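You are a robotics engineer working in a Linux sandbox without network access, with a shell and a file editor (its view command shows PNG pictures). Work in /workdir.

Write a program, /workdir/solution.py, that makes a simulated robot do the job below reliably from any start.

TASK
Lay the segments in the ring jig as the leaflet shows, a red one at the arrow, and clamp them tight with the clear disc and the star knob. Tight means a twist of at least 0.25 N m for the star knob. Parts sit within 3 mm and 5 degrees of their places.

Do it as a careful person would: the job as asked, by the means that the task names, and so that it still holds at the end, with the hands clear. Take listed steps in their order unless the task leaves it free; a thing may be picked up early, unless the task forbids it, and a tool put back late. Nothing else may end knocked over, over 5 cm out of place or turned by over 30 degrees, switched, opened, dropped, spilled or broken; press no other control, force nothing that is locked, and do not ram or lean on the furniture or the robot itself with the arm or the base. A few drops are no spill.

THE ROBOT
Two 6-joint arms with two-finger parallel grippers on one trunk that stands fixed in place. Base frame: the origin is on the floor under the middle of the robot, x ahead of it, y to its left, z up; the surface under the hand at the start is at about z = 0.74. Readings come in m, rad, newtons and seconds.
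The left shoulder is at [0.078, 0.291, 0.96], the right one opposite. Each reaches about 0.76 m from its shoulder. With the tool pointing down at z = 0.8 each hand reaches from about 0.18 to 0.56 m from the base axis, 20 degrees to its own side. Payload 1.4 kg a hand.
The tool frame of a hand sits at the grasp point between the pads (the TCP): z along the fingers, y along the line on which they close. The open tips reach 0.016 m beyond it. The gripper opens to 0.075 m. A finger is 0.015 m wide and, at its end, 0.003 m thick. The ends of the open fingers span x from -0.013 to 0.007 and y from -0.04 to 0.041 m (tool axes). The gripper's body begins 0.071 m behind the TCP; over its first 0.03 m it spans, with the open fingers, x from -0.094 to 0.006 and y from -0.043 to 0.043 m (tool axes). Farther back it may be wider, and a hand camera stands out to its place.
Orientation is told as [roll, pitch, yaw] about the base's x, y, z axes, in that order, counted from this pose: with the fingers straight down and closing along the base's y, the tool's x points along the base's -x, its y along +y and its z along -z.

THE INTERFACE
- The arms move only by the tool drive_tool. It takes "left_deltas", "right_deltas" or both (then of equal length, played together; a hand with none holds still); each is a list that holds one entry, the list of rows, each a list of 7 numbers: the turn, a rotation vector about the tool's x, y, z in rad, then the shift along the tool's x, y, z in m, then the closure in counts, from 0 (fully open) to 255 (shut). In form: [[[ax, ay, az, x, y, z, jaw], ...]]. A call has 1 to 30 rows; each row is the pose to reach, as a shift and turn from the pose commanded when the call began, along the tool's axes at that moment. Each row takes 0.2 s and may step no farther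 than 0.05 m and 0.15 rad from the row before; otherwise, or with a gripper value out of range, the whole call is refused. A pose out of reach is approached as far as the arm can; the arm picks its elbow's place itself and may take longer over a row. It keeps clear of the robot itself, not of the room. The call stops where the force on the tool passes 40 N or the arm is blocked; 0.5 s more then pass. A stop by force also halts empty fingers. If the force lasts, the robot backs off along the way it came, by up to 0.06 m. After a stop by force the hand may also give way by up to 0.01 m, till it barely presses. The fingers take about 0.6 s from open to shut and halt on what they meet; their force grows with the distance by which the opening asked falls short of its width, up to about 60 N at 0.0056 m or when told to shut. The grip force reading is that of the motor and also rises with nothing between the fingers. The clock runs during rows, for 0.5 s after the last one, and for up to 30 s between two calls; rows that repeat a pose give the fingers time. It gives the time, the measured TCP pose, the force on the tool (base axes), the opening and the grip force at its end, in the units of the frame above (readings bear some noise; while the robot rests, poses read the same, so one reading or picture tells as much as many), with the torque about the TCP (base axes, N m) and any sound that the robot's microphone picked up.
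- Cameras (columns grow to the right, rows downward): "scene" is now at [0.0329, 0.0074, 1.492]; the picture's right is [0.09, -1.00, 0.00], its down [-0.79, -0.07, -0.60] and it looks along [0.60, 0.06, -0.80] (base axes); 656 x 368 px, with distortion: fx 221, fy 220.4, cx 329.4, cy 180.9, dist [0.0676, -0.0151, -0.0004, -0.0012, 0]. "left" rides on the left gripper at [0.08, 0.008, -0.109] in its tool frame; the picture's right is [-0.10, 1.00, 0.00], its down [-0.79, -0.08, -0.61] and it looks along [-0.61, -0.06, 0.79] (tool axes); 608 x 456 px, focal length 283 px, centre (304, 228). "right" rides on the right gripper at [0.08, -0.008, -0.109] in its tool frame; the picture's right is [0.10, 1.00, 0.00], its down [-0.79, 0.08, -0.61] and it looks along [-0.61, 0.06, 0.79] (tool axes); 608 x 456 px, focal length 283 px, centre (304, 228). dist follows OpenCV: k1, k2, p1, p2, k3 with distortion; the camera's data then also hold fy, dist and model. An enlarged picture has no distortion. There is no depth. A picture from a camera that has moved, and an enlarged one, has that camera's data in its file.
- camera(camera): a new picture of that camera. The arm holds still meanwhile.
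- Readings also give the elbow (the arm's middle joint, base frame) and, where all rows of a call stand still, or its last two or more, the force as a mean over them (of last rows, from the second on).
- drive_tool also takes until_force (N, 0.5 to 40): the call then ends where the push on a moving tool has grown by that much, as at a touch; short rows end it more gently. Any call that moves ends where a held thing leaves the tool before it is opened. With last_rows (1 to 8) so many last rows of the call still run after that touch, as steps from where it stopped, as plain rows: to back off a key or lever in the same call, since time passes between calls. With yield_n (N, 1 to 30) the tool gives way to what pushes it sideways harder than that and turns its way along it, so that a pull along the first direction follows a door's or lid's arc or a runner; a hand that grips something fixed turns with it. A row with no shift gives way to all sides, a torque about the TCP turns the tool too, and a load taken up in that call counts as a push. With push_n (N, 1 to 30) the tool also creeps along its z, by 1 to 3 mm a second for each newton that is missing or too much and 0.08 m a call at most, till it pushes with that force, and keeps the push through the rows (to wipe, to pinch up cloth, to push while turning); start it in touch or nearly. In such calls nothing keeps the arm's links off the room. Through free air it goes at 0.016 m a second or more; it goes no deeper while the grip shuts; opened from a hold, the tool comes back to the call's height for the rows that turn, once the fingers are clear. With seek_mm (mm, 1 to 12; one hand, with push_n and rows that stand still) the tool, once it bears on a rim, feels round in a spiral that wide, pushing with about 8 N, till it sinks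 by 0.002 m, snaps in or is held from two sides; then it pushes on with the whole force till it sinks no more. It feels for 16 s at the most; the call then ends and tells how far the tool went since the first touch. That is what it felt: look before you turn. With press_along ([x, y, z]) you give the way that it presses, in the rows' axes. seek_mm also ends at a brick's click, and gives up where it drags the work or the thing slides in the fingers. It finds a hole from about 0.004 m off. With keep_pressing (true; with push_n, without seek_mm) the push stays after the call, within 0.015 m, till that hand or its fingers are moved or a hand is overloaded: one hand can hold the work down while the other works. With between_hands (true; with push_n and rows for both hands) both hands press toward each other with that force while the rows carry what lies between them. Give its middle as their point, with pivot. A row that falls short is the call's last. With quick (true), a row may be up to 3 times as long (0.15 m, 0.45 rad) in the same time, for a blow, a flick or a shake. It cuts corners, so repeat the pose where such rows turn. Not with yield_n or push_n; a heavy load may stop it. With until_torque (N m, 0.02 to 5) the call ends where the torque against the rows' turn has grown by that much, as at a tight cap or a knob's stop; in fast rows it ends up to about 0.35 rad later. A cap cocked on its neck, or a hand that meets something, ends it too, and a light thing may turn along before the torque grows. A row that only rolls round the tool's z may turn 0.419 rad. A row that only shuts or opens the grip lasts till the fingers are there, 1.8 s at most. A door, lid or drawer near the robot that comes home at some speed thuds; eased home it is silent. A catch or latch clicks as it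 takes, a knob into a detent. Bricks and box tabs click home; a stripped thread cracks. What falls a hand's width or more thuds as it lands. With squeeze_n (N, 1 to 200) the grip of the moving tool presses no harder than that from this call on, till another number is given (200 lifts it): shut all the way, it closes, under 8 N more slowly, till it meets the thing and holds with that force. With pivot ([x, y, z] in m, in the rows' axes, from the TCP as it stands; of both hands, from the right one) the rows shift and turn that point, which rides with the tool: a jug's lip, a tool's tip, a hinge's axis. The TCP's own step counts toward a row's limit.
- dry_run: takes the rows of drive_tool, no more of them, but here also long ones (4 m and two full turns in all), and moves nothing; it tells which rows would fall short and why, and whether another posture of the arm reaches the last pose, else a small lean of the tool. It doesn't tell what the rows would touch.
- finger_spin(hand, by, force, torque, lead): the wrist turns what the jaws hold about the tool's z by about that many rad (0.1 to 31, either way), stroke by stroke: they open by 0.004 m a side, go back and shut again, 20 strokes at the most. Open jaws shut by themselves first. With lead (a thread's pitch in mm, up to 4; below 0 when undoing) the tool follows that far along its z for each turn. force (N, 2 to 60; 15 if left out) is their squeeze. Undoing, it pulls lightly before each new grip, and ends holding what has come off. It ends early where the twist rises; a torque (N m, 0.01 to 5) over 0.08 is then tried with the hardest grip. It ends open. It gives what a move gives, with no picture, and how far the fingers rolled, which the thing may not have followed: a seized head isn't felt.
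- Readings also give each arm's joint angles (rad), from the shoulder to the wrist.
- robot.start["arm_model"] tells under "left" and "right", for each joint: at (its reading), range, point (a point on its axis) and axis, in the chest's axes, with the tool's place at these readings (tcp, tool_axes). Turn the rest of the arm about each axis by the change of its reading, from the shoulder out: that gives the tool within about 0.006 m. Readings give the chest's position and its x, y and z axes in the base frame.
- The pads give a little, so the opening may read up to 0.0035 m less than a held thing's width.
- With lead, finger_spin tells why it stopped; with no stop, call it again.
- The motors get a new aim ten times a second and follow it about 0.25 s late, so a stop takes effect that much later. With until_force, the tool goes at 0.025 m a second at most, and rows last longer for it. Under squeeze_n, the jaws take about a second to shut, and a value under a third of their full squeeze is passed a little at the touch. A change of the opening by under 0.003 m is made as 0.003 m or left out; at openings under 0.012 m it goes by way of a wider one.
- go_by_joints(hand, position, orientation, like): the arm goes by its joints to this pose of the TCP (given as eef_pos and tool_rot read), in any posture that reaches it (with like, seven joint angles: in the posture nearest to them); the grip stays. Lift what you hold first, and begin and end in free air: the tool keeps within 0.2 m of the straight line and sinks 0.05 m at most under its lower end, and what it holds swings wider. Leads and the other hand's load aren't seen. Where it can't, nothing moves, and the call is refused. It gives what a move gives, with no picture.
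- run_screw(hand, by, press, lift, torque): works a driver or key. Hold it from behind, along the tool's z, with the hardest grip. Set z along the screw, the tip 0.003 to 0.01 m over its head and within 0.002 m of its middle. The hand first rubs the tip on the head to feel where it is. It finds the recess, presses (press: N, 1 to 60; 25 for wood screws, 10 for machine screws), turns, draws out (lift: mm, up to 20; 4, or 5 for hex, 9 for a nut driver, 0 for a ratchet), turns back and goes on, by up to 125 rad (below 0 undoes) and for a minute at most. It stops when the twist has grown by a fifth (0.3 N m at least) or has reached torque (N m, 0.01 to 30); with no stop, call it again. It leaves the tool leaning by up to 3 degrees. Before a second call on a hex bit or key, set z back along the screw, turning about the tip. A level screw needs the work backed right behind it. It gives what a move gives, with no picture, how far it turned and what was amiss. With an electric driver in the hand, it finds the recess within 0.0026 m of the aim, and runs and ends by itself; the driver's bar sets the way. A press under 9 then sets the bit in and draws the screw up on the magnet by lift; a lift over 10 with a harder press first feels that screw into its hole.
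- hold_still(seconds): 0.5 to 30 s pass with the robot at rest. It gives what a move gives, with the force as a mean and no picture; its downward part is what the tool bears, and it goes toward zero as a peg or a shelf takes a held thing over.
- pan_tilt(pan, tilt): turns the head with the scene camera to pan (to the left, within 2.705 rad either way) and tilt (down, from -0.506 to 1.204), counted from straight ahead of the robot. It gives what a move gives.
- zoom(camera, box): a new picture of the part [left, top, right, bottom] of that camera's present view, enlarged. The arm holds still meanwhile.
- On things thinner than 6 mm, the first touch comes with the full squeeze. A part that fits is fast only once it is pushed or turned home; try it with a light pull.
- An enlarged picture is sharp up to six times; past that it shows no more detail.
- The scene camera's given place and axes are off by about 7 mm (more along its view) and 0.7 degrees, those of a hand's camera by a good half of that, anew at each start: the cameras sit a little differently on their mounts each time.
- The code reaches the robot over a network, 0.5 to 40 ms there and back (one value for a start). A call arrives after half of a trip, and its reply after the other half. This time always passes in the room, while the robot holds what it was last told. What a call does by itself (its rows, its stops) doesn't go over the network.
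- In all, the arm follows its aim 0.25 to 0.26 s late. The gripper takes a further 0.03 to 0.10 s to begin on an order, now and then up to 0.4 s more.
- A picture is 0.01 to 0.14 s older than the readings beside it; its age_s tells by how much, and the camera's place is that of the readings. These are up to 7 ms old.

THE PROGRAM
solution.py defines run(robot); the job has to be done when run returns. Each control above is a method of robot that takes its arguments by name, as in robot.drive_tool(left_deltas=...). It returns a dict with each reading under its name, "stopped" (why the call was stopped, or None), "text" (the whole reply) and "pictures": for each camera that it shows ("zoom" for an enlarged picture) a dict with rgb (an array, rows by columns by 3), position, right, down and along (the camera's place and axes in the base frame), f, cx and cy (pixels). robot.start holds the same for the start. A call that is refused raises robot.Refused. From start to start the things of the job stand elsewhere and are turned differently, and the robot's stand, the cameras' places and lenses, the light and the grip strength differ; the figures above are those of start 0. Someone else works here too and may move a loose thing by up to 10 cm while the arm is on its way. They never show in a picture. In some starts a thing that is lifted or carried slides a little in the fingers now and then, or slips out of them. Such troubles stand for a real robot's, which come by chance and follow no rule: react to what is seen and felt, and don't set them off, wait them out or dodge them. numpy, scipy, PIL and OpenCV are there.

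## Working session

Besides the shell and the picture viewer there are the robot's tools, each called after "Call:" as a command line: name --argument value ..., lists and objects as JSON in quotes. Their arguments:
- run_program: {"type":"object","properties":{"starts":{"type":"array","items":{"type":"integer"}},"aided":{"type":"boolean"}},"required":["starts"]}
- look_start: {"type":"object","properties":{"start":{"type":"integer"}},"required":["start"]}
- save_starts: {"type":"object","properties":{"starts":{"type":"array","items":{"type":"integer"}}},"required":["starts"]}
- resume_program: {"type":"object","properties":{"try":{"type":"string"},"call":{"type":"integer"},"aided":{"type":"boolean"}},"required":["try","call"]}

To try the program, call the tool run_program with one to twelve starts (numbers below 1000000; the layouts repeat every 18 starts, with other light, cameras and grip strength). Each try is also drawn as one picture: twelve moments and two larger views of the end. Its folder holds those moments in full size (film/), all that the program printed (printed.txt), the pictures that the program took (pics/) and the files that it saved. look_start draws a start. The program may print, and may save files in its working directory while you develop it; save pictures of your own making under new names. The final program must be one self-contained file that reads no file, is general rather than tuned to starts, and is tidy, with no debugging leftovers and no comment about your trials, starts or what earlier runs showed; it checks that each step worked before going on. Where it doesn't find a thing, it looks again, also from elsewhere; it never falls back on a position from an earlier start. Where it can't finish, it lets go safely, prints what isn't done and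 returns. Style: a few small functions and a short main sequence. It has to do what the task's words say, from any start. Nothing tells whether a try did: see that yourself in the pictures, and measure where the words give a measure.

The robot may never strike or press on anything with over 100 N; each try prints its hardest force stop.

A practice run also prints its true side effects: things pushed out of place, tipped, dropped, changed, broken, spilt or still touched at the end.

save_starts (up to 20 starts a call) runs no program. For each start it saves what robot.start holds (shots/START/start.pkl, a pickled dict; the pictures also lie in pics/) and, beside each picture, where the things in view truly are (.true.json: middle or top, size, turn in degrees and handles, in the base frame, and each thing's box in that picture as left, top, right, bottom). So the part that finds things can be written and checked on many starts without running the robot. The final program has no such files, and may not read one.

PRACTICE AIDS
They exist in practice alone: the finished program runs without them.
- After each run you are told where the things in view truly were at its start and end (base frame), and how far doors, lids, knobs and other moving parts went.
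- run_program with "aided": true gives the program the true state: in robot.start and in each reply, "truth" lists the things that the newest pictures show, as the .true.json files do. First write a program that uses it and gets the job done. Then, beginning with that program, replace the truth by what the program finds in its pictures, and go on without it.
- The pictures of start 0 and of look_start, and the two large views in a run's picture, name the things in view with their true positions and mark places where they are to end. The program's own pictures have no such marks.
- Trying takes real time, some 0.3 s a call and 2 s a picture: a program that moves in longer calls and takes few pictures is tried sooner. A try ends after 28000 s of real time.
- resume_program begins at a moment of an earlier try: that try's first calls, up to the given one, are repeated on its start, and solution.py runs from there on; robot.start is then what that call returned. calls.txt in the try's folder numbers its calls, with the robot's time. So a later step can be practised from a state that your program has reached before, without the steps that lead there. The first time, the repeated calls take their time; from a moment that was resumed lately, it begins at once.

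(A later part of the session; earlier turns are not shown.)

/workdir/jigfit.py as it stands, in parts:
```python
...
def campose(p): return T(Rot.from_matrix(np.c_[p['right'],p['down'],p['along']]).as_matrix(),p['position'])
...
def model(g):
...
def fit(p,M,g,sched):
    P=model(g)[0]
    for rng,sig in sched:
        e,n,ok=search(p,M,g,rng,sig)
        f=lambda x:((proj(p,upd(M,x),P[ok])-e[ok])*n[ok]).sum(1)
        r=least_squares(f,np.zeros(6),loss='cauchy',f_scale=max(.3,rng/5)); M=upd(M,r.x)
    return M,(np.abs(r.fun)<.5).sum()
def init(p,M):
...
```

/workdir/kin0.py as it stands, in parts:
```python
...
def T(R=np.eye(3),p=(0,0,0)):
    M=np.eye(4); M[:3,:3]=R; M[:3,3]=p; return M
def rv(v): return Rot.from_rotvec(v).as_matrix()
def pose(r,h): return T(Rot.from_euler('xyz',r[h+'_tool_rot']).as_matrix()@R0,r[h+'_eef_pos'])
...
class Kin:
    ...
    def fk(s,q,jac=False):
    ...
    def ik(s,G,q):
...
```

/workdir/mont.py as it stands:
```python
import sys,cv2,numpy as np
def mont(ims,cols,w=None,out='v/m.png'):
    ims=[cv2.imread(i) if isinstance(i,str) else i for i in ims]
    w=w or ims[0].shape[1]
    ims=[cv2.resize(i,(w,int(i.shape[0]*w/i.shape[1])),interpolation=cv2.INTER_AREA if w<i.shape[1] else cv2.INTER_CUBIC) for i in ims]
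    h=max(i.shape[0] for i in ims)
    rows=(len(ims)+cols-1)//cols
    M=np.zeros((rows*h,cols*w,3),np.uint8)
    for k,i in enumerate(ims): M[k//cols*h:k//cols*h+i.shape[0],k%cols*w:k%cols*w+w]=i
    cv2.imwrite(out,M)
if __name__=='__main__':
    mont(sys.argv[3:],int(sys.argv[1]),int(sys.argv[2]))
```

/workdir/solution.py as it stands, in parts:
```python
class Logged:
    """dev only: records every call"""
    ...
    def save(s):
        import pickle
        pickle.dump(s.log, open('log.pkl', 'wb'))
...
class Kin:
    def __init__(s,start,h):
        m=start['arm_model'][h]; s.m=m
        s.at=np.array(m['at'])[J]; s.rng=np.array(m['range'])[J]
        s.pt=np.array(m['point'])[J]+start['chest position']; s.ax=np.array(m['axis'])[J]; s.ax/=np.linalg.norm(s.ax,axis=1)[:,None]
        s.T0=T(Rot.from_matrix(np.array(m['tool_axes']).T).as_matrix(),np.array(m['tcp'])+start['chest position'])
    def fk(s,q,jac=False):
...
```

View /workdir/v/m.png

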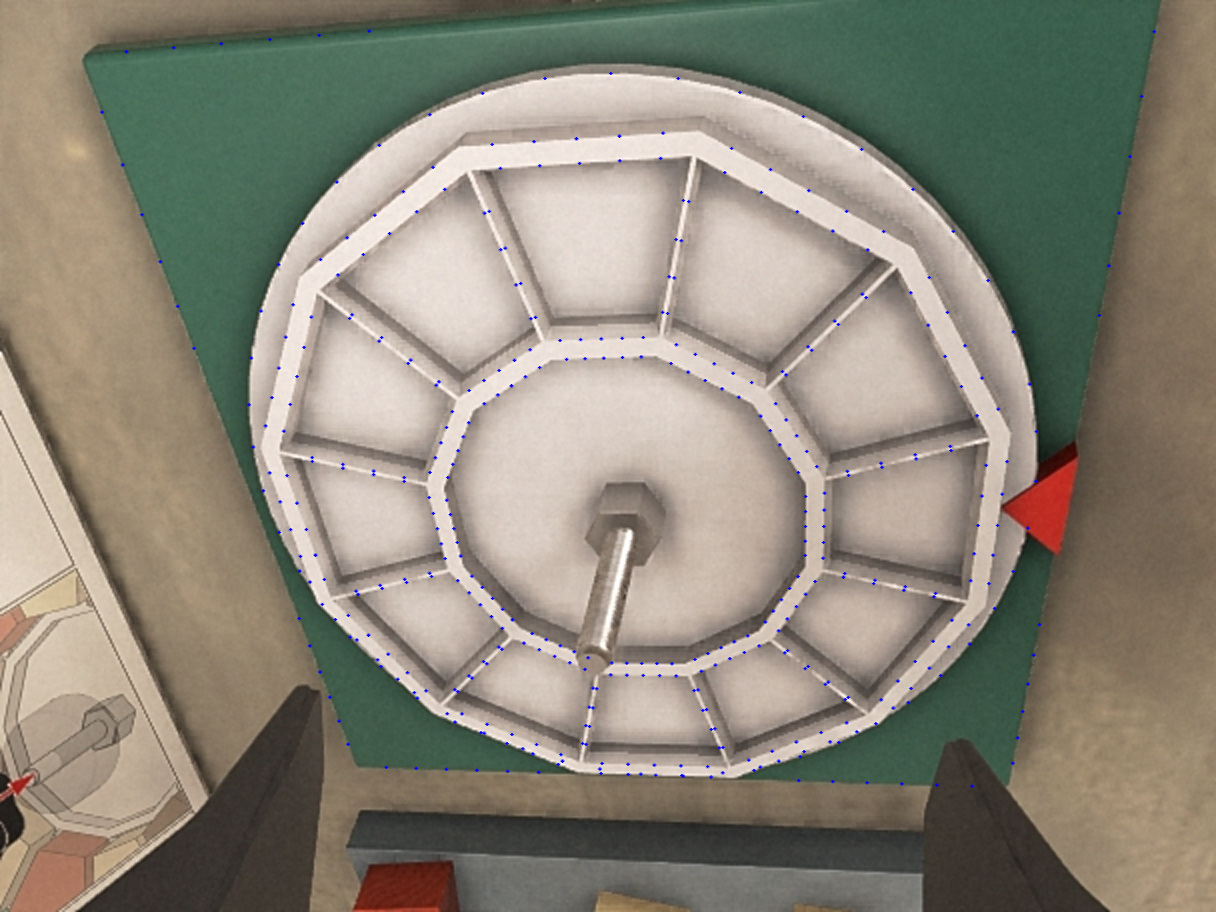

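```bash
cd /workdir; cat > t4.py <<'E'
from jigfit import *
import sys
run=sys.argv[1]
L=pickle.load(open(f'runs/{run}/log.pkl','rb'))
g=np.array([.042,.046,.080,.084,.024,.092,.0164,.0095,.001,.024])
tj=[t for t in L[0][2]['truth'] if t['name']=='ring jig'][0]
W=T(rv([0,0,np.radians(tj['yaw']+90)]),tj['centre'][:2]+[.74]); out=[]
for i,(n,k,r) in enumerate(L):
    if n=='camera':
        h=k['camera']; p=r['pictures'][h]; rd=L[i-1][2]
        M=init(p,np.linalg.inv(campose(p))@W)
        M,c=fit(p,M,g,[(6,1.5),(4,1),(3,.8),(2,.6),(1.5,.6)])
        Ct=W@np.linalg.inv(M); Cr=campose(p); E=np.linalg.inv(pose(rd,h))@Cr
        D=np.linalg.inv(Cr)@Ct
        tcp_t=Ct@np.linalg.inv(E)
        print(h,c,'dpos cam',(Ct-Cr)[:3,3]*1000,'tcp',(tcp_t-pose(rd,h))[:3,3]*1000,'drot base',np.degrees(Rot.from_matrix(Ct[:3,:3]@Cr[:3,:3].T).as_rotvec()),np.array(rd[h+'_joint angles'])[J])
        out.append((h,c,rd,Cr,Ct,E))
print(E.round(4).tolist(),out[0][5].round(4).tolist())
pickle.dump((L[0][2],out),open(f'cal_{run}.pkl','wb'))
E
time python3 t4.py 006_start7
```

```text
right 339 dpos cam [ 4.79  8.93 15.49] tcp [ 4.03  4.12 10.12] drot base [-1.89 -3.57  3.46] [ 0.28  0.34  1.91  0.55  1.22 -1.87]
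right 389 dpos cam [ 2.01 13.47 12.7 ] tcp [2.57 8.03 9.72] drot base [-2.11 -2.24  3.69] [ 0.54  0.23  1.92  0.61  1.66 -1.82]
right 357 dpos cam [ 5.93 11.84 13.1 ] tcp [4.35 6.88 8.58] drot base [-1.57 -3.22  4.09] [ 0.37  0.43  1.74  0.69  1.32 -1.76]
right 390 dpos cam [ 5.39 13.02  9.81] tcp [4.85 7.94 7.25] drot base [-1.3  -1.91  4.07] [ 0.54  0.53  1.5   0.93  1.62 -1.71]
right 352 dpos cam [10.55 11.84  8.  ] tcp [7.48 7.24 4.63] drot base [-0.54 -2.95  4.53] [ 0.3   0.86  0.87  1.43  1.29 -1.67]
right 383 dpos cam [ 8.11 11.05  6.27] tcp [6.02 7.13 4.67] drot base [-1.17 -1.1   4.21] [ 0.62  0.74  1.28  1.05  1.73 -1.32]
right 365 dpos cam [11.74  7.77  4.25] tcp [7.98 5.55 2.75] drot base [-0.42 -2.38  4.61] [ 0.41  0.99  0.77  1.42  1.39 -1.16]
right 377 dpos cam [7.34 6.57 8.71] tcp [4.77 4.8  6.91] drot base [-1.77 -1.4   3.9 ] [ 0.61  0.42  1.62  0.86  1.76 -1.01]
right 366 dpos cam [9.79 2.93 7.09] tcp [5.71 3.05 5.88] drot base [-1.37 -2.47  4.39] [ 0.36  0.45  1.53  0.94  1.42 -0.91]
right 369 dpos cam [ 8.25 -1.05  8.94] tcp [ 4.36 -0.04  7.58] drot base [-1.99 -2.51  3.82] [ 0.43  0.33  1.94  0.44  1.46 -0.75]
right 349 dpos cam [ 5.3   2.91 11.48] tcp [2.69 2.62 9.43] drot base [-2.55 -1.13  3.41] [ 0.74  0.36  1.94  0.45  1.97 -0.71]
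right 325 dpos cam [ 7.58 -3.42  6.35] tcp [ 3.03 -0.6   6.35] drot base [-2.09 -3.37  3.83] [ 0.25  0.21  2.12  0.34  1.22 -0.61]
right 361 dpos cam [ 6.18 -0.95  5.51] tcp [3.85 1.67 5.41] drot base [-1.25 -0.96  3.93] [ 0.65  0.55  1.38  1.05  1.83 -0.31]
right 349 dpos cam [ 5.14 -2.65  6.17] tcp [2.15 0.9  6.2 ] drot base [-1.8  -1.55  4.2 ] [ 0.57  0.47  1.73  0.62  1.72 -0.27]
right 399 dpos cam [ 6.55 -0.5   2.5 ] tcp [4.48 3.2  3.19] drot base [-0.42 -1.06  4.47] [ 0.56  0.96  0.74  1.44  1.7  -0.24]
right 343 dpos cam [ 4.84 -6.49 -0.95] tcp [ 2.62 -1.85  1.7 ] drot base [-0.79 -2.91  4.42] [ 0.29  0.62  1.45  0.89  1.26 -0.19]
right 382 dpos cam [ 5.95 -6.63 -0.88] tcp [ 4.77 -2.21  1.34] drot base [-0.   -2.16  4.3 ] [ 0.39  0.98  0.76  1.39  1.42 -0.17]
right 333 dpos cam [ 3.98 -7.23  4.43] tcp [ 1.48 -2.52  6.  ] drot base [-1.91 -2.28  3.8 ] [ 0.47  0.17  2.08  0.39  1.57 -0.11]
right 363 dpos cam [ 0.58 -6.41  0.15] tcp [ 0.9  -0.44  2.77] drot base [-0.54 -1.97  4.54] [0.45 0.63 1.2  1.19 1.55 0.19]
right 357 dpos cam [-9.71 -7.16 -3.04] tcp [-4.18 -1.46  1.31] drot base [-0.44 -2.97  4.44] [0.27 0.6  1.44 0.96 1.31 0.82]
right 351 dpos cam [-10.4   -6.98  -1.52] tcp [-3.88 -1.62  2.14] drot base [-0.25 -2.58  4.23] [0.36 0.59 1.31 1.12 1.44 1.04]
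right 324 dpos cam [-14.55  -2.07  -1.13] tcp [-6.62  1.92  2.25] drot base [-0.95 -1.7   4.23] [0.55 0.51 1.56 0.88 1.76 1.64]
left 372 dpos cam [-6.22 10.33 -2.72] tcp [-2.96  1.17 -0.5 ] drot base [-3.75 -0.93  1.67] [ 0.9   0.99  0.8   1.14  1.79 -1.7 ]
left 380 dpos cam [-7.81 10.5  -4.22] tcp [-4.3   1.48 -1.65] drot base [-3.77 -1.    1.65] [ 0.92  1.04  0.59  1.33  1.84 -1.57]
left 317 dpos cam [-7.94  4.81 -0.92] tcp [-4.71  0.5   4.7 ] drot base [-3.13 -1.45  0.68] [ 0.68  0.49  1.79  0.3   1.39 -1.43]
left 333 dpos cam [-10.     8.26  -7.07] tcp [-5.44  1.53 -1.57] drot base [-3.66 -1.27  1.48] [ 0.87  0.9   0.96  0.99  1.75 -1.11]
left 325 dpos cam [-10.82   5.44  -6.22] tcp [-6.57 -0.42 -0.53] drot base [-3.45 -1.38  1.16] [ 0.82  0.79  1.16  0.86  1.65 -1.1 ]
left 315 dpos cam [-10.89   2.74  -4.6 ] tcp [-7.04 -0.53  2.23] drot base [-3.08 -1.76  0.89] [ 0.68  0.51  1.64  0.5   1.43 -0.95]
left 317 dpos cam [-10.37   4.42  -6.62] tcp [-6.87  0.92  1.16] drot base [-3.49 -1.4   0.94] [ 0.81  0.57  1.63  0.4   1.63 -0.76]
left 306 dpos cam [-12.09   0.89  -6.22] tcp [-9.15 -1.61  1.84] drot base [-3.31 -1.64  0.7 ] [ 0.77  0.38  1.86  0.31  1.59 -0.59]
left 321 dpos cam [-12.15   0.88  -5.09] tcp [-8.33 -1.03  2.29] drot base [-2.88 -1.97  0.98] [ 0.61  0.54  1.52  0.62  1.31 -0.53]
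left 323 dpos cam [-9.55 -5.58  1.46] tcp [-7.4  -7.18  3.64] drot base [-2.75 -1.65  1.49] [0.72 0.83 1.16 0.8  1.61 1.29]
left 322 dpos cam [-11.74  -5.4    6.89] tcp [-9.78 -7.97  8.94] drot base [-2.62 -1.38  0.77] [0.71 0.44 1.85 0.27 1.54 1.53]
left 364 dpos cam [-10.15  -4.33   6.33] tcp [-6.78 -7.66  7.49] drot base [-2.16 -1.76  1.25] [0.57 0.81 1.11 0.93 1.28 1.64]
left 311 dpos cam [-8.5  -4.36  7.93] tcp [-7.13 -7.15  8.42] drot base [-2.83 -1.2   1.06] [0.74 0.56 1.74 0.3  1.64 1.74]
left 323 dpos cam [-8.09 -8.15  4.45] tcp [ -7.92 -10.11   3.39] drot base [-3.27 -0.99  1.31] [0.91 0.63 1.42 0.7  1.9  1.77]
[[-0.0996, -0.7871, -0.6087, 0.0798], [0.995, -0.0784, -0.0614, 0.0081], [0.0006, -0.6118, 0.791, -0.1099], [0.0, 0.0, 0.0, 1.0]] [[0.0957, -0.7872, -0.6092, 0.0798], [0.9954, 0.0771, 0.0569, -0.0067], [0.0022, -0.6118, 0.791, -0.1085], [0.0, 0.0, 0.0, 1.0]]
real	0m12.427s
user	0m10.753s
sys	0m0.988s
```

```bash
cd /workdir; cat > t5.py <<'E'
from jigfit import *
import sys
st,out=pickle.load(open(f'cal_{sys.argv[1]}.pkl','rb'))
def grav(K,q):
    # torque-like terms: lever of the wrist/tool about each joint
    M,Jm=K.fk(q,True); return Jm[2]
for h in ('right','left'):
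    K=Kin(st,h); O=[o for o in out if o[0]==h]
    Es=np.array([o[5] for o in O]); print('E pos',Es[:,:3,3].mean(0)*1000,Es[:,:3,3].std(0)*1000,'rot sd',np.degrees(Es[:,:3,:3].std(0)).max())
    E0=T(Rot.from_matrix(Es[:,:3,:3]).mean().as_matrix(),Es[:,:3,3].mean(0))
    qs=[K.ik(o[3]@np.linalg.inv(E0),np.array(o[2][h+'_joint angles'])[J]) for o in O]
    print('q-qread',np.array([q-np.array(o[2][h+'_joint angles'])[J] for q,o in zip(qs,O)]).std(0)*1000)
    for name,use in [('off+cam',[0,1]),('+grav',[0,1,2]),('+base',[0,1,3]),('+grav+base',[0,1,2,3]),('+gain',[0,1,2,3,4])]:
        def pred(x,q):
            x=x.reshape(5,6)*np.isin(np.arange(5),use)[:,None]
            return T(rv(x[3,:3]),x[3,3:])@K.fk(q+x[0]+x[2]*grav(K,q)+x[4]*(q-K.at))@E0@T(rv(x[1,:3]),x[1,3:])
        def f(x,reg=True):
            r=[]
            for q,o in zip(qs,O):
                D=np.linalg.inv(o[4])@pred(x,q); r+=[*Rot.from_matrix(D[:3,:3]).as_rotvec()*200,*(D[:3,:3]@[0,0,.135]+D[:3,3]-[0,0,.135])*1000]
            return np.r_[r,x/np.r_[[.05]*6,[.01]*3,[.004]*3,[.2]*6,[.005]*3,[.003]*3,[.02]*6]*.5] if reg else np.array(r)
        x=least_squares(f,np.zeros(30)).x
        r=f(x,False).reshape(-1,6)
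        print(h,name,'rms rot deg',np.degrees(r[:,:3].std(0)/200),'tcp mm',r[:,3:].std(0)); print((x.reshape(5,6)[use]*1000).round(1))
E
time python3 t5.py 006_start7
```

```text
E pos [  80.46   -7.29 -108.6 ] [0.53 0.55 0.24] rot sd 0.05337113044135325
q-qread [1.43 1.31 2.3  1.88 0.99 1.41]
right off+cam rms rot deg [0.22 0.16 0.21] tcp mm [0.82 1.16 0.93]
[[ 16.5 -16.   22.6 -34.2  20.  -65.1]
 [  5.7   4.5   3.7  -3.5   2.1  -3. ]]
right +grav rms rot deg [0.22 0.15 0.21] tcp mm [0.72 0.74 0.76]
[[  16.   -34.4   56.9  -35.    19.5  -65.3]
 [   6.3    4.5    3.5   -3.4    1.6   -2.1]
 [  -0.   -35.9  122.3 -115.7   -3.5   53.9]]
right +base rms rot deg [0.1  0.09 0.12] tcp mm [0.67 0.54 0.57]
[[  1.3   1.7  20.6 -46.8   8.8 -75.8]
 [  4.8   5.5   4.   -3.7   0.4  -1.3]
 [ -7.4  -7.5   0.7   1.6  -3.7   4.4]]
right +grav+base rms rot deg [0.09 0.09 0.11] tcp mm [0.66 0.54 0.54]
[[  0.8 -10.6  34.6 -40.2   8.4 -76.3]
 [  5.    5.2   3.7  -3.6   0.7  -1.5]
 [  0.  -13.4  59.3 -70.2   2.4 -58.6]
 [ -7.7  -7.    0.9   1.8  -3.5   1.2]]
right +gain rms rot deg [0.09 0.08 0.11] tcp mm [0.67 0.54 0.54]
[[  0.1 -10.2  26.8 -38.5   8.8 -76.2]
 [  4.5   5.2   3.7  -3.6   1.1  -2. ]
 [ -0.  -17.2  47.2 -27.3   5.8 -50.5]
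 [ -7.6  -6.8   0.6   1.5  -3.6   0.2]
 [ -3.7  -0.1  -0.2  -4.8  -0.3   0.1]]
E pos [  80.09    7.87 -109.86] [0.26 0.17 0.11] rot sd 0.03953478539195414
q-qread [0.53 1.01 1.4  1.08 0.6  0.52]
left off+cam rms rot deg [0.16 0.28 0.36] tcp mm [3.49 1.73 1.76]
[[  8.4 -48.6  78.3 -78.4 -11.8  35.7]
 [ -5.6   4.3   4.2  -2.9  -4.7  -1.3]]
left +grav rms rot deg [0.21 0.4  0.29] tcp mm [1.82 1.31 1.15]
[[   9.5 -143.4  153.2  -75.2  -10.2   36.5]
 [  -1.6    5.2    4.2   -2.2   -7.2    1.4]
 [  -0.  -161.2  195.    13.5  -75.9  -96.1]]
left +base rms rot deg [0.08 0.11 0.13] tcp mm [0.37 0.52 0.46]
[[-12.6   9.2   6.4 -62.  -32.9  20.3]
 [ -4.1   3.6   3.4  -1.9  -7.5   1. ]
 [  5.3 -15.4   3.8  -3.    7.4   2.9]]
left +grav+base rms rot deg [0.06 0.1  0.13] tcp mm [0.37 0.5  0.46]
[[-12.9 -15.6  25.7 -60.7 -31.7  20.7]
 [ -2.6   3.1   3.   -1.8  -7.9   1.4]
 [  0.  -34.6  60.3 -91.4 -36.4 -13.3]
 [  3.9 -15.9   2.7  -2.    5.8   0.1]]
left +gain rms rot deg [0.05 0.07 0.08] tcp mm [0.35 0.49 0.48]
[[ -2.9   9.6   0.8 -57.6 -30.5  20.7]
 [ -1.8   3.2   3.1  -1.9  -5.3  -1.7]
 [  0.   -4.6  17.9 -81.8 -64.7  44.8]
 [  2.3 -16.6   2.2  -1.7   4.7  -1.3]
 [-17.5   3.2   0.7   2.9  -0.2  -0.5]]
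real	0m9.771s
user	0m9.046s
sys	0m0.124s
```

```bash
cd /workdir; cat > src/a_geom.py <<'E'
"""Lays the wood segments in the ring jig and clamps them with the clear disc and the star knob."""
import itertools

import cv2
import numpy as np
from scipy.ndimage import map_coordinates
from scipy.optimize import least_squares
from scipy.spatial.transform import Rotation

# ---------------------------------------------------------------- poses

X, Y, Z = np.eye(3)
DOWN = np.diag([-1.0, 1.0, -1.0])  # tool axes with the fingers straight down
rad, norm, inv = np.radians, np.linalg.norm, np.linalg.inv


def turn(vector):
    vector = np.array(vector, float)
    return Rotation.from_rotvec(vector.reshape(-1, 3)).as_matrix().reshape(vector.shape + (3,))


def about(axis, angle):
    return turn(np.multiply.outer(angle, axis))


def rotvec(rot):
    return Rotation.from_matrix(rot.reshape(-1, 3, 3)).as_rotvec().reshape(rot.shape[:-1])


def frame(rot=np.eye(3), pos=(0, 0, 0)):
    rot, pos = np.asarray(rot), np.asarray(pos, float)
    pose = np.zeros(np.broadcast_shapes(rot.shape[:-2], pos.shape[:-1]) + (4, 4))
    pose[..., :3, :3], pose[..., :3, 3], pose[..., 3, 3] = rot, pos, 1
    return pose


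def nudge(six):
    return frame(turn(six[..., :3]), six[..., 3:])


def shifted(pose, by):
    return frame(pos=by) @ pose


def apply(pose, points):
    return points @ np.swapaxes(pose[..., :3, :3], -1, -2) + pose[..., None, :3, 3]


def wrap(angle):
    return (angle + np.pi) % (2 * np.pi) - np.pi


def yaw_of(pose):
    return np.arctan2(pose[..., 1, 0], pose[..., 0, 0])


def unit(v):
    return v / np.maximum(norm(v, axis=-1, keepdims=True), 1e-12)


class Linkage:
    """Closed-form kinematics in six angles: swing, shoulder, elbow, wrist pitch, wrist side, roll."""

    def __init__(self, model, chest):
        used = [0, 1, 3, 4, 5, 6]
        point, axis = np.array(model['point'])[used] + chest, unit(np.array(model['axis'])[used])
        tool = frame(Rotation.from_matrix(np.transpose(model['tool_axes'])).as_matrix(), np.add(model['tcp'], chest))
        wrist = point[5] + axis[5] * ((point[4] - point[5]) @ axis[5])
        self.foot = np.r_[point[0, :2], point[1, 2]]
        self.jut = norm(point[1] - self.foot)
        self.links = norm(np.diff([*point[1:4], wrist], axis=0), axis=1)
        self.wrist = apply(inv(tool), wrist[None])[0]
        sense = np.sign([axis[0, 2], 1, 1, 1, axis[4] @ np.cross(axis[3], tool[:3, 2]), axis[5] @ tool[:3, 2]])
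        spans = np.array(model['range'])[used] - np.array(model['at'])[used, None]
        self.low, self.high = np.sort(self.angles(tool)[:, None] + sense[:, None] * spans, axis=1).T

    def angles(self, pose):
        """The elbow-up solution; the elbow's angle is 0 where the pose is out of reach."""
        rot = pose[..., :3, :3]
        wrist = rot @ self.wrist + pose[..., :3, 3] - self.foot
        swing = np.arctan2(wrist[..., 1], wrist[..., 0])
        rot = about(Z, -swing) @ rot
        pitch = np.arctan2(rot[..., 0, 2], rot[..., 2, 2]) % (2 * np.pi)
        side = -np.arcsin(np.clip(rot[..., 1, 2], -1, 1))
        roll = np.arctan2(rot[..., 1, 0], rot[..., 1, 1])
        upper, fore, neck = self.links
        out = np.hypot(wrist[..., 0], wrist[..., 1]) - self.jut - neck * np.sin(pitch)
        up = wrist[..., 2] - neck * np.cos(pitch)
        elbow = np.arccos(np.clip((out ** 2 + up ** 2 - upper ** 2 - fore ** 2) / (2 * upper * fore), -1, 1))
        shoulder = np.arctan2(out, up) - np.arctan2(fore * np.sin(elbow), upper + fore * np.cos(elbow))
        return np.stack([swing, shoulder, elbow, pitch - shoulder - elbow, side, roll], -1)

    def pose(self, angles):
        pitches = np.cumsum(angles[..., 1:4], -1)
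        swing = about(Z, angles[..., 0])
        wrist = np.multiply.outer(self.jut + np.sin(pitches) @ self.links, X) \
            + np.multiply.outer(np.cos(pitches) @ self.links, Z)
        rot = swing @ about(Y, pitches[..., 2]) @ about(X, angles[..., 4]) @ about(Z, angles[..., 5])
        return frame(rot, self.foot + (swing @ wrist[..., None])[..., 0] - rot @ self.wrist)
E
cat > t6.py <<'E'
exec(open('src/a_geom.py').read())
import pickle
np.set_printoptions(precision=4,suppress=True,linewidth=200)
L=pickle.load(open('runs/006_start7/log.pkl','rb')); st=L[0][2]
for h in ('left','right'):
    K=Linkage(st['arm_model'][h],st['chest position']); print(K.foot,K.jut,K.links,K.wrist,'\n',K.low,'\n',K.high)
    D=[]
    for n,k,r in L:
        if n=='hold_still':
            P=frame(Rotation.from_euler('xyz',r[h+'_tool_rot']).as_matrix()@DOWN,r[h+'_eef_pos']); a=K.angles(P)
            assert np.abs(K.pose(a)-P).max()<1e-9
            D.append(np.r_[a,np.array(r[h+'_joint angles'])[[0,1,3,4,5,6]]])
    D=np.array(D); s=np.sign([np.corrcoef(D[:,i],D[:,6+i])[0,1] for i in range(6)]); print(s,(D[:,:6]-s*D[:,6:]).mean(0),(D[:,:6]-s*D[:,6:]).std(0))
for s in range(0,18,4):
    st=pickle.load(open(f'shots/{s}/start.pkl','rb'))
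    for h in ('left','right'):
        K=Linkage(st['arm_model'][h],st['chest position']); p=st['pictures'][h]
        P=frame(Rotation.from_euler('xyz',st[h+'_tool_rot']).as_matrix()@DOWN,st[h+'_eef_pos'])
        E=inv(P)@frame(np.c_[p['right'],p['down'],p['along']],p['position'])
        print(s,h,K.foot,K.links,K.wrist,E[:3,3],rotvec(E[:3,:3]))
E
python3 t6.py
cat src/a_geom.py devlog.txt > solution.py; cat >> solution.py <<'E'
import pickle
def rpose(r,h): return frame(Rotation.from_euler('xyz',r[h+'_tool_rot']).as_matrix()@DOWN,r[h+'_eef_pos'])
class A:
    def __init__(s,robot,h):
        s.robot=robot;s.h=h;s.K=Linkage(robot.start['arm_model'][h],robot.start['chest position']);s.jaw=0
        s.r=robot.start; s.cmd=s.q
    @property
    def q(s): return s.K.angles(rpose(s.r,s.h))
    def rows(s,qs,**kw):
        D=inv(s.K.pose(s.cmd))@s.K.pose(np.array(qs))
        rows=np.c_[rotvec(D[:,:3,:3]),D[:,:3,3],np.full(len(D),s.jaw)].tolist()
        s.r=s.robot.drive_tool(**{s.h+'_deltas':[rows]},**kw); s.cmd=np.array(qs[-1])
        if s.r['stopped']: print('STOP',s.r['stopped'])
    def go(s,q,step=0.08):
        n=int(np.abs(q-s.cmd).max()/step)+1; P=np.linspace(s.cmd,q,n+1)[1:]
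        for i in range(0,n,30): s.rows(P[i:i+30])
def run(robot):
    robot=Logged(robot)
    l=A(robot,'left'); a=A(robot,'right')
    l.go(l.K.angles(frame(DOWN,[.24,.3,1.0])))
    rng=np.random.default_rng(1); res=[]
    d=np.array([4,15,12,10,6,10])*1e-3
    for trial in range(32):
        G=frame(about(Z,rng.uniform(-1.2,1.9))@DOWN,[.43+rng.uniform(-.06,.06),-.14+rng.uniform(-.06,.06),.86])
        q=a.K.angles(G); mode=trial%4; hist=[]
        a.go(a.K.angles(shifted(G,[0,0,.03]))); a.go(q,.03); hist.append((a.cmd,a.q))
        for it in range(8):
            e=q-a.q
            if mode==0: a.rows([a.cmd+e])
            if mode==1: a.rows([a.cmd+.5*e])
            if mode==2:
                c=q if it==0 else a.cmd+.7*e
                a.rows([c+d*k for k in (1.5,-1.5,1.2,-1.2,.9,-.9,.6,-.6,.3,0)])
            if mode==3:
                a.rows([a.cmd+e]*8)
            hist.append((a.cmd,a.q))
        res.append((mode,q,hist))
    pickle.dump(res,open('res.pkl','wb'))
    # gripper pictures
    a.go(a.K.angles(frame(DOWN,[.33,-.2,.9])))
    for jaw in (0,85,170,255,0):
        a.jaw=jaw; a.rows([a.cmd]); robot.camera(camera='right'); robot.zoom(camera='right',box=[184,140,424,320])
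    l.go(l.K.angles(frame(about(Z,-1.57)@about(Y,-.85)@DOWN,[.33,.03,.98])))
    for yaw in (0,1.57):
        a.go(a.K.angles(frame(about(Z,yaw)@DOWN,[.33,-.2,.9]))); robot.camera(camera='left')
    robot.save()
E
```

```text
[0.06   0.3    0.9601] 0.019984243793548965 [0.264  0.2522 0.074 ] [-0.044   0.     -0.1664] 
 [-3.0195 -1.5359 -0.2054 -1.2954 -1.5359 -2.0595] 
 [2.583  2.0595 2.814  1.7763 1.5359 2.0594]
[-1.  1.  1.  1. -1. -1.] [ 0.0004  0.0002 -0.2397  0.2399  1.5706  0.0002] [0.0012 0.0009 0.0013 0.0012 0.0006 0.001 ]
[ 0.06   -0.3     0.9601] 0.01996496932128871 [0.264  0.2523 0.0739] [-0.044   0.     -0.1663] 
 [-2.5831 -1.536  -0.2049 -1.2959 -1.5359 -2.0594] 
 [3.0194 2.0594 2.8145 1.7759 1.5359 2.0595]
[1. 1. 1. 1. 1. 1.] [ 0.0002 -0.0004 -0.2391  0.2395 -1.5705  0.0004] [0.0008 0.001  0.0013 0.001  0.0006 0.0007]
0 left [0.0601 0.3001 0.9601] [0.264  0.2523 0.0741] [-0.044   0.     -0.1663] [ 0.0805  0.0079 -0.1096] [-0.4971 -0.5481  1.6003]
0 right [ 0.0601 -0.2999  0.9601] [0.264  0.2523 0.0741] [-0.0439  0.0001 -0.1663] [ 0.0811 -0.0073 -0.1087] [-0.5322 -0.484   1.4142]
4 left [0.0599 0.3001 0.9599] [0.264  0.2522 0.074 ] [-0.044   0.     -0.1663] [ 0.08    0.0077 -0.1097] [-0.4944 -0.5481  1.6002]
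4 right [ 0.0599 -0.2999  0.9599] [0.264  0.2523 0.074 ] [-0.0441 -0.     -0.1664] [ 0.0799 -0.0084 -0.1089] [-0.5318 -0.4848  1.4143]
8 left [0.06   0.2999 0.96  ] [0.264  0.2523 0.074 ] [-0.044   0.     -0.1663] [ 0.08    0.0079 -0.1097] [-0.4971 -0.5462  1.6037]
8 right [ 0.06   -0.3001  0.96  ] [0.264  0.2522 0.074 ] [-0.044  -0.0001 -0.1663] [ 0.0798 -0.0073 -0.1083] [-0.5342 -0.483   1.4167]
12 left [0.06   0.2999 0.9599] [0.264  0.2522 0.074 ] [-0.044  -0.     -0.1663] [ 0.0799  0.0076 -0.1097] [-0.4963 -0.5474  1.6007]
12 right [ 0.06   -0.3001  0.9599] [0.264  0.2522 0.074 ] [-0.0441 -0.     -0.1663] [ 0.0797 -0.0081 -0.1086] [-0.5343 -0.4834  1.4141]
16 left [0.0599 0.3    0.96  ] [0.264  0.2523 0.074 ] [-0.0441  0.     -0.1663] [ 0.08    0.0076 -0.1101] [-0.497  -0.5478  1.6016]
16 right [ 0.0599 -0.3     0.96  ] [0.264  0.2523 0.074 ] [-0.0439 -0.     -0.1663] [ 0.0791 -0.0081 -0.1083] [-0.5345 -0.4837  1.4147]
```

Call:
run_program --starts '[7]'

```text
start 7: the program crashed; ended at 580 s after 340 calls; force stops 0; side effects: none; picture: runs/007_start7/film.png
truly, at the start (base frame, m): ring jig middle [0.48, -0.09, 0.775], turned -90.0 degrees; red wood segment middle [0.49, 0.138, 0.768], turned -96.0 degrees; pale wood segment middle [0.424, 0.266, 0.768], turned -86.0 degrees; dark wood segment middle [0.556, 0.202, 0.768], turned -90.0 degrees; pale wood segment middle [0.424, 0.074, 0.768], turned -83.0 degrees; red wood segment middle [0.424, 0.202, 0.768], turned -93.0 degrees; pale wood segment middle [0.556, 0.138, 0.768], turned -96.0 degrees; dark wood segment middle [0.49, 0.266, 0.768], turned -86.0 degrees; pale wood segment middle [0.49, 0.074, 0.768], turned -90.0 degrees; red wood segment middle [0.57, 0.06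, 0.768], turned 83.0 degrees; pale wood segment middle [0.49, 0.202, 0.768], turned -93.0 degrees; dark wood segment middle [0.424, 0.138, 0.768], turned -96.0 degrees; pale wood segment middle [0.556, 0.266, 0.768], turned -86.0 degrees; press disc middle [0.432, -0.445, 0.769], turned -122.0 degrees; star knob middle [0.401, -0.292, 0.769], turned -117.0 degrees; segment board middle [0.49, 0.17, 0.749], turned -90.0 degrees
truly, at the end (base frame, m): ring jig middle [0.48, -0.09, 0.775], turned -90.0 degrees; red wood segment middle [0.49, 0.138, 0.768], turned -96.0 degrees; pale wood segment middle [0.424, 0.266, 0.768], turned -86.0 degrees; dark wood segment middle [0.556, 0.202, 0.768], turned -90.0 degrees; pale wood segment middle [0.424, 0.074, 0.768], turned -83.0 degrees; red wood segment middle [0.424, 0.202, 0.768], turned -93.0 degrees; pale wood segment middle [0.556, 0.138, 0.768], turned -96.0 degrees; dark wood segment middle [0.49, 0.266, 0.768], turned -86.0 degrees; pale wood segment middle [0.49, 0.074, 0.768], turned -90.0 degrees; red wood segment middle [0.57, 0.06, 0.768], turned 83.0 degrees; pale wood segment middle [0.49, 0.202, 0.768], turned -93.0 degrees; dark wood segment middle [0.424, 0.138, 0.768], turned -96.0 degrees; pale wood segment middle [0.556, 0.266, 0.768], turned -86.0 degrees; press disc middle [0.432, -0.445, 0.769], turned -122.0 degrees; star knob middle [0.401, -0.292, 0.769], turned -117.0 degrees; press board middle [0.485, -0.391, 0.753], turned -94.0 degrees
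Traceback (most recent call last):
  File "solution.py", line 154, in run
    l.go(l.K.angles(frame(about(Z,-1.57)@about(Y,-.85)@DOWN,[.33,.03,.98])))
    ~~~~^^^^^^^^^^^^^^^^^^^^^^^^^^^^^^^^^^^^^^^^^^^^^^^^^^^^^^^^^^^^^^^^^^^^
  File "solution.py", line 127, in go
    for i in range(0,n,30): s.rows(P[i:i+30])
                            ~~~~~~^^^^^^^^^^^
  File "solution.py", line 123, in rows
    s.r=s.robot.drive_tool(**{s.h+'_deltas':[rows]},**kw); s.cmd=np.array(qs[-1])
        ~~~~~~~~~~~~~~~~~~^^^^^^^^^^^^^^^^^^^^^^^^^^^^^^^
  File "solution.py", line 107, in g
    r = f(**k); s.log.append((name, k, r)); return r
Refused: row 1 steps farther than a row can; nothing moved
```

```bash
cd /workdir; cat > t7.py <<'E'
exec(open('src/a_geom.py').read())
import pickle
np.set_printoptions(precision=1,suppress=True,linewidth=200)
st=pickle.load(open('shots/7/start.pkl','rb')); K=Linkage(st['arm_model']['right'],st['chest position'])
res=pickle.load(open('runs/007_start7/res.pkl','rb'))
for m in range(4):
    E=np.array([[ (K.pose(qm)-K.pose(q))[:3,3]*1000 for c,qm in h] for mm,q,h in res if mm==m])
    Q=np.array([[ (qm-q)*1000 for c,qm in h] for mm,q,h in res if mm==m])
    print('mode',m,'xy rms',np.sqrt((E[...,:2]**2).sum(-1).mean(0)),'z rms',np.sqrt((E[...,2]**2).mean(0)),'joint rms last3',np.sqrt((Q[:,-3:]**2).mean((0,1))))
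for mm,q,h in res[:4]:
    print('mode',mm)
    for c,qm in h: print('  cmd-q*',np.round((c-q)*1000).astype(int),'meas-q*',np.round((qm-q)*1000).astype(int),(K.pose(qm)-K.pose(q))[:3,3]*1000)
E
python3 t7.py
```

```text
mode 0 xy rms [1.3 1.5 0.9 0.9 1.4 1.2 0.6 1.2 1.1] z rms [6.  2.4 2.1 1.7 1.1 0.9 1.4 1.1 1.1] joint rms last3 [0.9 4.3 5.4 4.1 1.1 1.8]
mode 1 xy rms [1.8 1.2 1.  1.2 1.3 1.2 1.1 1.2 1.1] z rms [6.6 2.7 1.6 1.2 1.5 1.5 1.5 1.5 1.8] joint rms last3 [1.1 3.6 5.2 3.8 1.6 3. ]
mode 2 xy rms [1.5 2.1 1.5 1.3 1.1 2.  1.4 1.1 2.1] z rms [5.4 1.2 2.  1.4 1.7 1.8 1.3 1.7 1.7] joint rms last3 [1.2 5.  7.  4.9 1.6 2.7]
mode 3 xy rms [1.4 1.5 1.2 0.9 0.7 0.7 0.8 1.  0.7] z rms [7.2 2.6 2.3 1.9 1.8 1.5 1.4 1.2 1. ] joint rms last3 [0.9 3.3 4.4 4.9 1.2 1.9]
mode 0
  cmd-q* [0 0 0 0 0 0] meas-q* [  3 -14   0   4   8   6] [0.2 0.3 6.1]
  cmd-q* [-3 14  0 -4 -8 -6] meas-q* [ 2 -3  7 -4 -2 -1] [-0.9  0.8 -0.3]
  cmd-q* [-5 17 -7  0 -6 -5] meas-q* [ 1  2  5 -2 -2 -3] [-1.2  0.2 -2. ]
  cmd-q* [ -5  15 -12   1  -4  -2] meas-q* [ 1  7 -7  1  0 -2] [ 0.9  0.5 -1.2]
  cmd-q* [-6  9 -5  1 -4  0] meas-q* [-1  7 -8  3 -4  0] [ 0.4  0.5 -1.3]
  cmd-q* [-5  1  3 -2  0  0] meas-q* [ 0  5 -6  1  0 -1] [ 0.8  0.1 -0.8]
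  cmd-q* [-5 -4  9 -4  0  0] meas-q* [ 0  4  1  0  0 -1] [-0.7 -0.1 -1.9]
  cmd-q* [-5 -8  8 -4  1  1] meas-q* [0 4 0 0 1 1] [-0.7  0.  -1.8]
  cmd-q* [ -6 -12   8  -4   0   0] meas-q* [-1  3  4 -7 -2 -2] [ 0.3 -0.1 -2.4]
mode 1
  cmd-q* [0 0 0 0 0 0] meas-q* [ -4 -15 -10  11  -4   2] [2.  0.2 7.7]
  cmd-q* [ 2  8  5 -5  2 -1] meas-q* [-1 -7 -4  5 -3  3] [0.5 0.6 3.6]
  cmd-q* [ 2 11  7 -8  4 -2] meas-q* [ 0  1 -3  3 -3  4] [-0.3  0.3  0.3]
  cmd-q* [  2  11   8 -10   5  -4] meas-q* [ 0  1 -3  3 -3  4] [-0.3  0.3  0.3]
  cmd-q* [  3  11  10 -11   6  -6] meas-q* [ 0  1 -2  0 -2  4] [-0.   0.5  0.1]
  cmd-q* [  2  11  11 -12   7  -8] meas-q* [-1 -1 10 -9 -4 -5] [-0.6  0.  -1.9]
  cmd-q* [ 3 11  6 -7  9 -6] meas-q* [ 2  1  8 -7  4 -4] [-0.5 -0.3 -2. ]
  cmd-q* [ 2 11  2 -3  7 -4] meas-q* [  1  -1  10 -10   3  -3] [-0.4 -0.4 -1.9]
  cmd-q* [ 1 11 -3  2  6 -2] meas-q* [-3  1  8 -7  1 -4] [-0.3 -1.7 -2.3]
mode 2
  cmd-q* [0 0 0 0 0 0] meas-q* [  1 -15  -1   1   1  -5] [1.5 0.8 5.9]
  cmd-q* [0 0 0 0 0 0] meas-q* [ 0  1  1 -2  0 -2] [-0.   0.1 -0.6]
  cmd-q* [ 0  0 -1  1  0  1] meas-q* [ 1  2 -4  8  0 -1] [-1.  -0.1  0.2]
  cmd-q* [-1 -2  2 -4  0  2] meas-q* [ 2 -2  2 -7  0  3] [0.9 1.3 0.2]
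  cmd-q* [-2 -1  1  1  0  0] meas-q* [ 0 -1 -9 11  2 -1] [ 0.3 -0.4  2.7]
  cmd-q* [-2  0  6 -7 -1  0] meas-q* [-4 -3 16 -9 -3 -5] [-1.5 -2.4 -2.6]
  cmd-q* [ 1  3 -5  0  1  4] meas-q* [-1 -1 -7  5  0  4] [1.1 0.2 2.1]
  cmd-q* [ 2  3  0 -4  1  1] meas-q* [ 1 -2  6 -8 -1  0] [-0.1  0.4 -0.8]
  cmd-q* [ 1  5 -4  2  2  2] meas-q* [ 2  7 -6  7  0  4] [-0.7  0.3 -0.9]
mode 3
  cmd-q* [0 0 0 0 0 0] meas-q* [  3 -13 -10  11   3  -9] [1.  1.  7.8]
  cmd-q* [ -3  13  10 -11  -3   9] meas-q* [ 0  4 12 -7  1  1] [-2.2 -0.8 -4.5]
  cmd-q* [-3  9 -2 -4 -4  8] meas-q* [ 0  2  9 -8  0  1] [-0.9 -0.2 -3.1]
  cmd-q* [ -4   7 -11   4  -5   7] meas-q* [ 0  1 -3 -2  1  2] [1.4 0.2 0.3]
  cmd-q* [-4  7 -8  7 -6  5] meas-q* [ 0  0 -2 -2  1  2] [1.3 0.  0.4]
  cmd-q* [-3  7 -6  9 -7  3] meas-q* [ 0  1 -3  0  2  2] [1.  0.  0.2]
  cmd-q* [-3  6 -4 10 -9  0] meas-q* [-1  2 -4  7 -2  1] [-0.5 -0.4  0.2]
  cmd-q* [-2  3  1  2 -7 -1] meas-q* [-1  3 -5  8 -2  0] [-0.6 -0.1  0.2]
  cmd-q* [-1  1  6 -5 -5 -1] meas-q* [ 0  1  1  1 -2  1] [-0.8  0.3 -0.6]
```

```bash
cd /workdir; ls runs/007_start7/pics | grep png | tr '\n' ' '; python3 - <<'E'
import cv2,glob,numpy as np
from mont import mont
fs=sorted(glob.glob('runs/007_start7/pics/3*_right.png'))[:4:3]+sorted(glob.glob('runs/007_start7/pics/3*_zoom.png'))[:4:3]
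mont([(255*(cv2.imread(f)/255)**.55).astype(np.uint8) for f in fs],2)
E
python3 - <<'E'
s=open('/workdir/solution.py').read()
s=s.replace('for trial in range(32)','for trial in range(0)').replace('step=0.08','step=0.045')
s=s.replace("""    for yaw in (0,1.57):
        a.go(a.K.angles(frame(about(Z,yaw)@DOWN,[.33,-.2,.9]))); robot.camera(camera='left')
""","""    for yaw in (0,1.57):
        a.go(a.K.angles(frame(about(Z,yaw)@DOWN,[.33,-.2,.9]))); robot.camera(camera='left')
    l.go(l.K.angles(frame(DOWN,[.24,.3,1.0])))
    r=robot.pan_tilt(pan=-.1,tilt=.85)
    for R in (about(Z,1.57)@about(Y,-1.5)@DOWN, about(Z,1.57)@about(X,-.75)@about(Y,-1.5)@DOWN, about(Z,1.57)@about(X,.8)@about(Y,-1.5)@DOWN):
        q=a.K.angles(frame(R,[.42,.05,1.05])); print(q,a.K.low,a.K.high)
        if (q<a.K.low).any() or (q>a.K.high).any(): continue
        a.go(q); p=robot.camera(camera='scene')['pictures']['scene']
        d=np.array([.42,-.02,1.05])-p['position']; z=d@p['along']; u,v=p['cx']+p['f']*(d@p['right'])/z, p['cy']+p['f']*(d@p['down'])/z
        robot.zoom(camera='scene',box=[int(u-80),int(v-45),int(u+80),int(v+45)])
""")
open('/workdir/solution.py','w').write(s)
E
```

```text
000_left.png 000_right.png 000_scene.png 374_right.png 375_zoom.png 377_right.png 378_zoom.png 380_right.png 381_zoom.png 383_right.png 384_zoom.png 386_right.png 387_zoom.png 
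```

View /workdir/v/m.png

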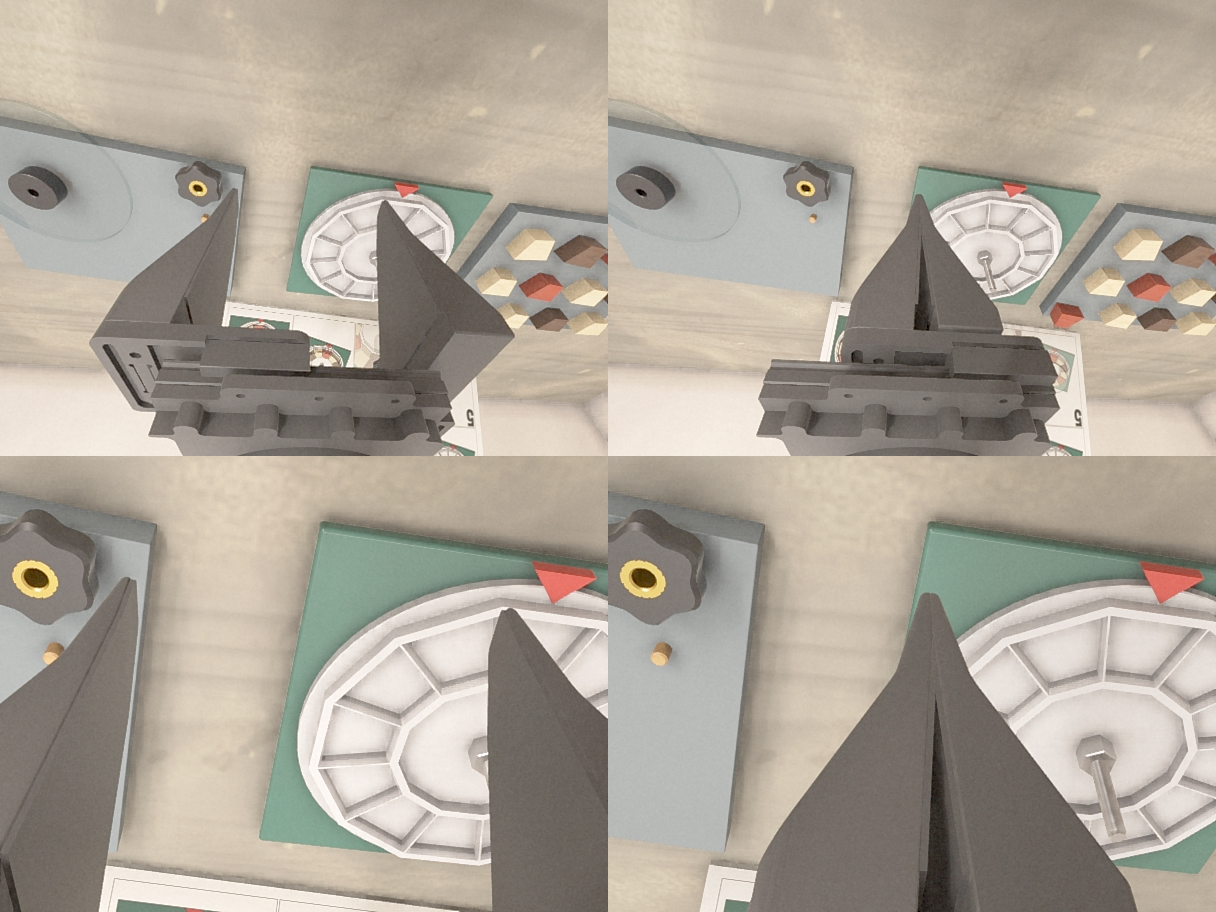

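Call:
run_program --starts '[7]'

```text
start 7: the program ran to its end; ended at 47 s after 36 calls; force stops 0; side effects: none; picture: runs/008_start7/film.png
truly, at the start (base frame, m): ring jig middle [0.48, -0.09, 0.775], turned -90.0 degrees; red wood segment middle [0.49, 0.138, 0.768], turned -96.0 degrees; pale wood segment middle [0.424, 0.266, 0.768], turned -86.0 degrees; dark wood segment middle [0.556, 0.202, 0.768], turned -90.0 degrees; pale wood segment middle [0.424, 0.074, 0.768], turned -83.0 degrees; red wood segment middle [0.424, 0.202, 0.768], turned -93.0 degrees; pale wood segment middle [0.556, 0.138, 0.768], turned -96.0 degrees; dark wood segment middle [0.49, 0.266, 0.768], turned -86.0 degrees; pale wood segment middle [0.49, 0.074, 0.768], turned -90.0 degrees; red wood segment middle [0.57, 0.06, 0.768], turned 83.0 degrees; pale wood segment middle [0.49, 0.202, 0.768], turned -93.0 degrees; dark wood segment middle [0.424, 0.138, 0.768], turned -96.0 degrees; pale wood segment middle [0.556, 0.266, 0.768], turned -86.0 degrees; press disc middle [0.432, -0.445, 0.769], turned -122.0 degrees; star knob middle [0.401, -0.292, 0.769], turned -117.0 degrees; segment board middle [0.49, 0.17, 0.749], turned -90.0 degrees
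truly, at the end (base frame, m): ring jig middle [0.48, -0.09, 0.775], turned -90.0 degrees; red wood segment middle [0.49, 0.138, 0.768], turned -96.0 degrees; pale wood segment middle [0.424, 0.266, 0.768], turned -86.0 degrees; dark wood segment middle [0.556, 0.202, 0.768], turned -90.0 degrees; pale wood segment middle [0.424, 0.074, 0.768], turned -83.0 degrees; red wood segment middle [0.424, 0.202, 0.768], turned -93.0 degrees; pale wood segment middle [0.556, 0.138, 0.768], turned -96.0 degrees; dark wood segment middle [0.49, 0.266, 0.768], turned -86.0 degrees; pale wood segment middle [0.49, 0.074, 0.768], turned -90.0 degrees; red wood segment middle [0.57, 0.06, 0.768], turned 83.0 degrees; pale wood segment middle [0.49, 0.202, 0.768], turned -93.0 degrees; dark wood segment middle [0.424, 0.138, 0.768], turned -96.0 degrees; pale wood segment middle [0.556, 0.266, 0.768], turned -86.0 degrees; press disc middle [0.432, -0.445, 0.769], turned -122.0 degrees; star knob middle [0.401, -0.292, 0.769], turned -117.0 degrees; segment board middle [0.49, 0.17, 0.749], turned -90.0 degrees
[ 0.4796807   0.30336013  1.65431319 -0.23463602 -1.08553515 -0.13489123] [-2.58306034 -1.53600328 -0.20487636 -1.29592607 -1.53587927 -2.05944284] [3.01944966 2.05937672 2.81454364 1.77585393 1.53590073 2.05953716]
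[ 0.52677903  0.21740605  1.84993528 -0.40166008 -0.99285924 -0.83079701] [-2.58306034 -1.53600328 -0.20487636 -1.29592607 -1.53587927 -2.05944284] [3.01944966 2.05937672 2.81454364 1.77585393 1.53590073 2.05953716]
[ 0.4378499   0.45483044  1.51881339 -0.27310206 -1.18001362  0.68119192] [-2.58306034 -1.53600328 -0.20487636 -1.29592607 -1.53587927 -2.05944284] [3.01944966 2.05937672 2.81454364 1.77585393 1.53590073 2.05953716]
```

```bash
cd /workdir; python3 - <<'E'
import cv2,glob,numpy as np
from mont import mont
fs=sorted(glob.glob('runs/008_start7/pics/*_left.png'))[1:]+sorted(glob.glob('runs/008_start7/pics/*_zoom.png'))[-3:]
print(fs)
mont([(255*(cv2.imread(f)/255)**.6).astype(np.uint8) for f in fs],2,656)
E
```

```text
['runs/008_start7/pics/022_left.png', 'runs/008_start7/pics/026_left.png', 'runs/008_start7/pics/034_zoom.png', 'runs/008_start7/pics/037_zoom.png', 'runs/008_start7/pics/042_zoom.png']
```

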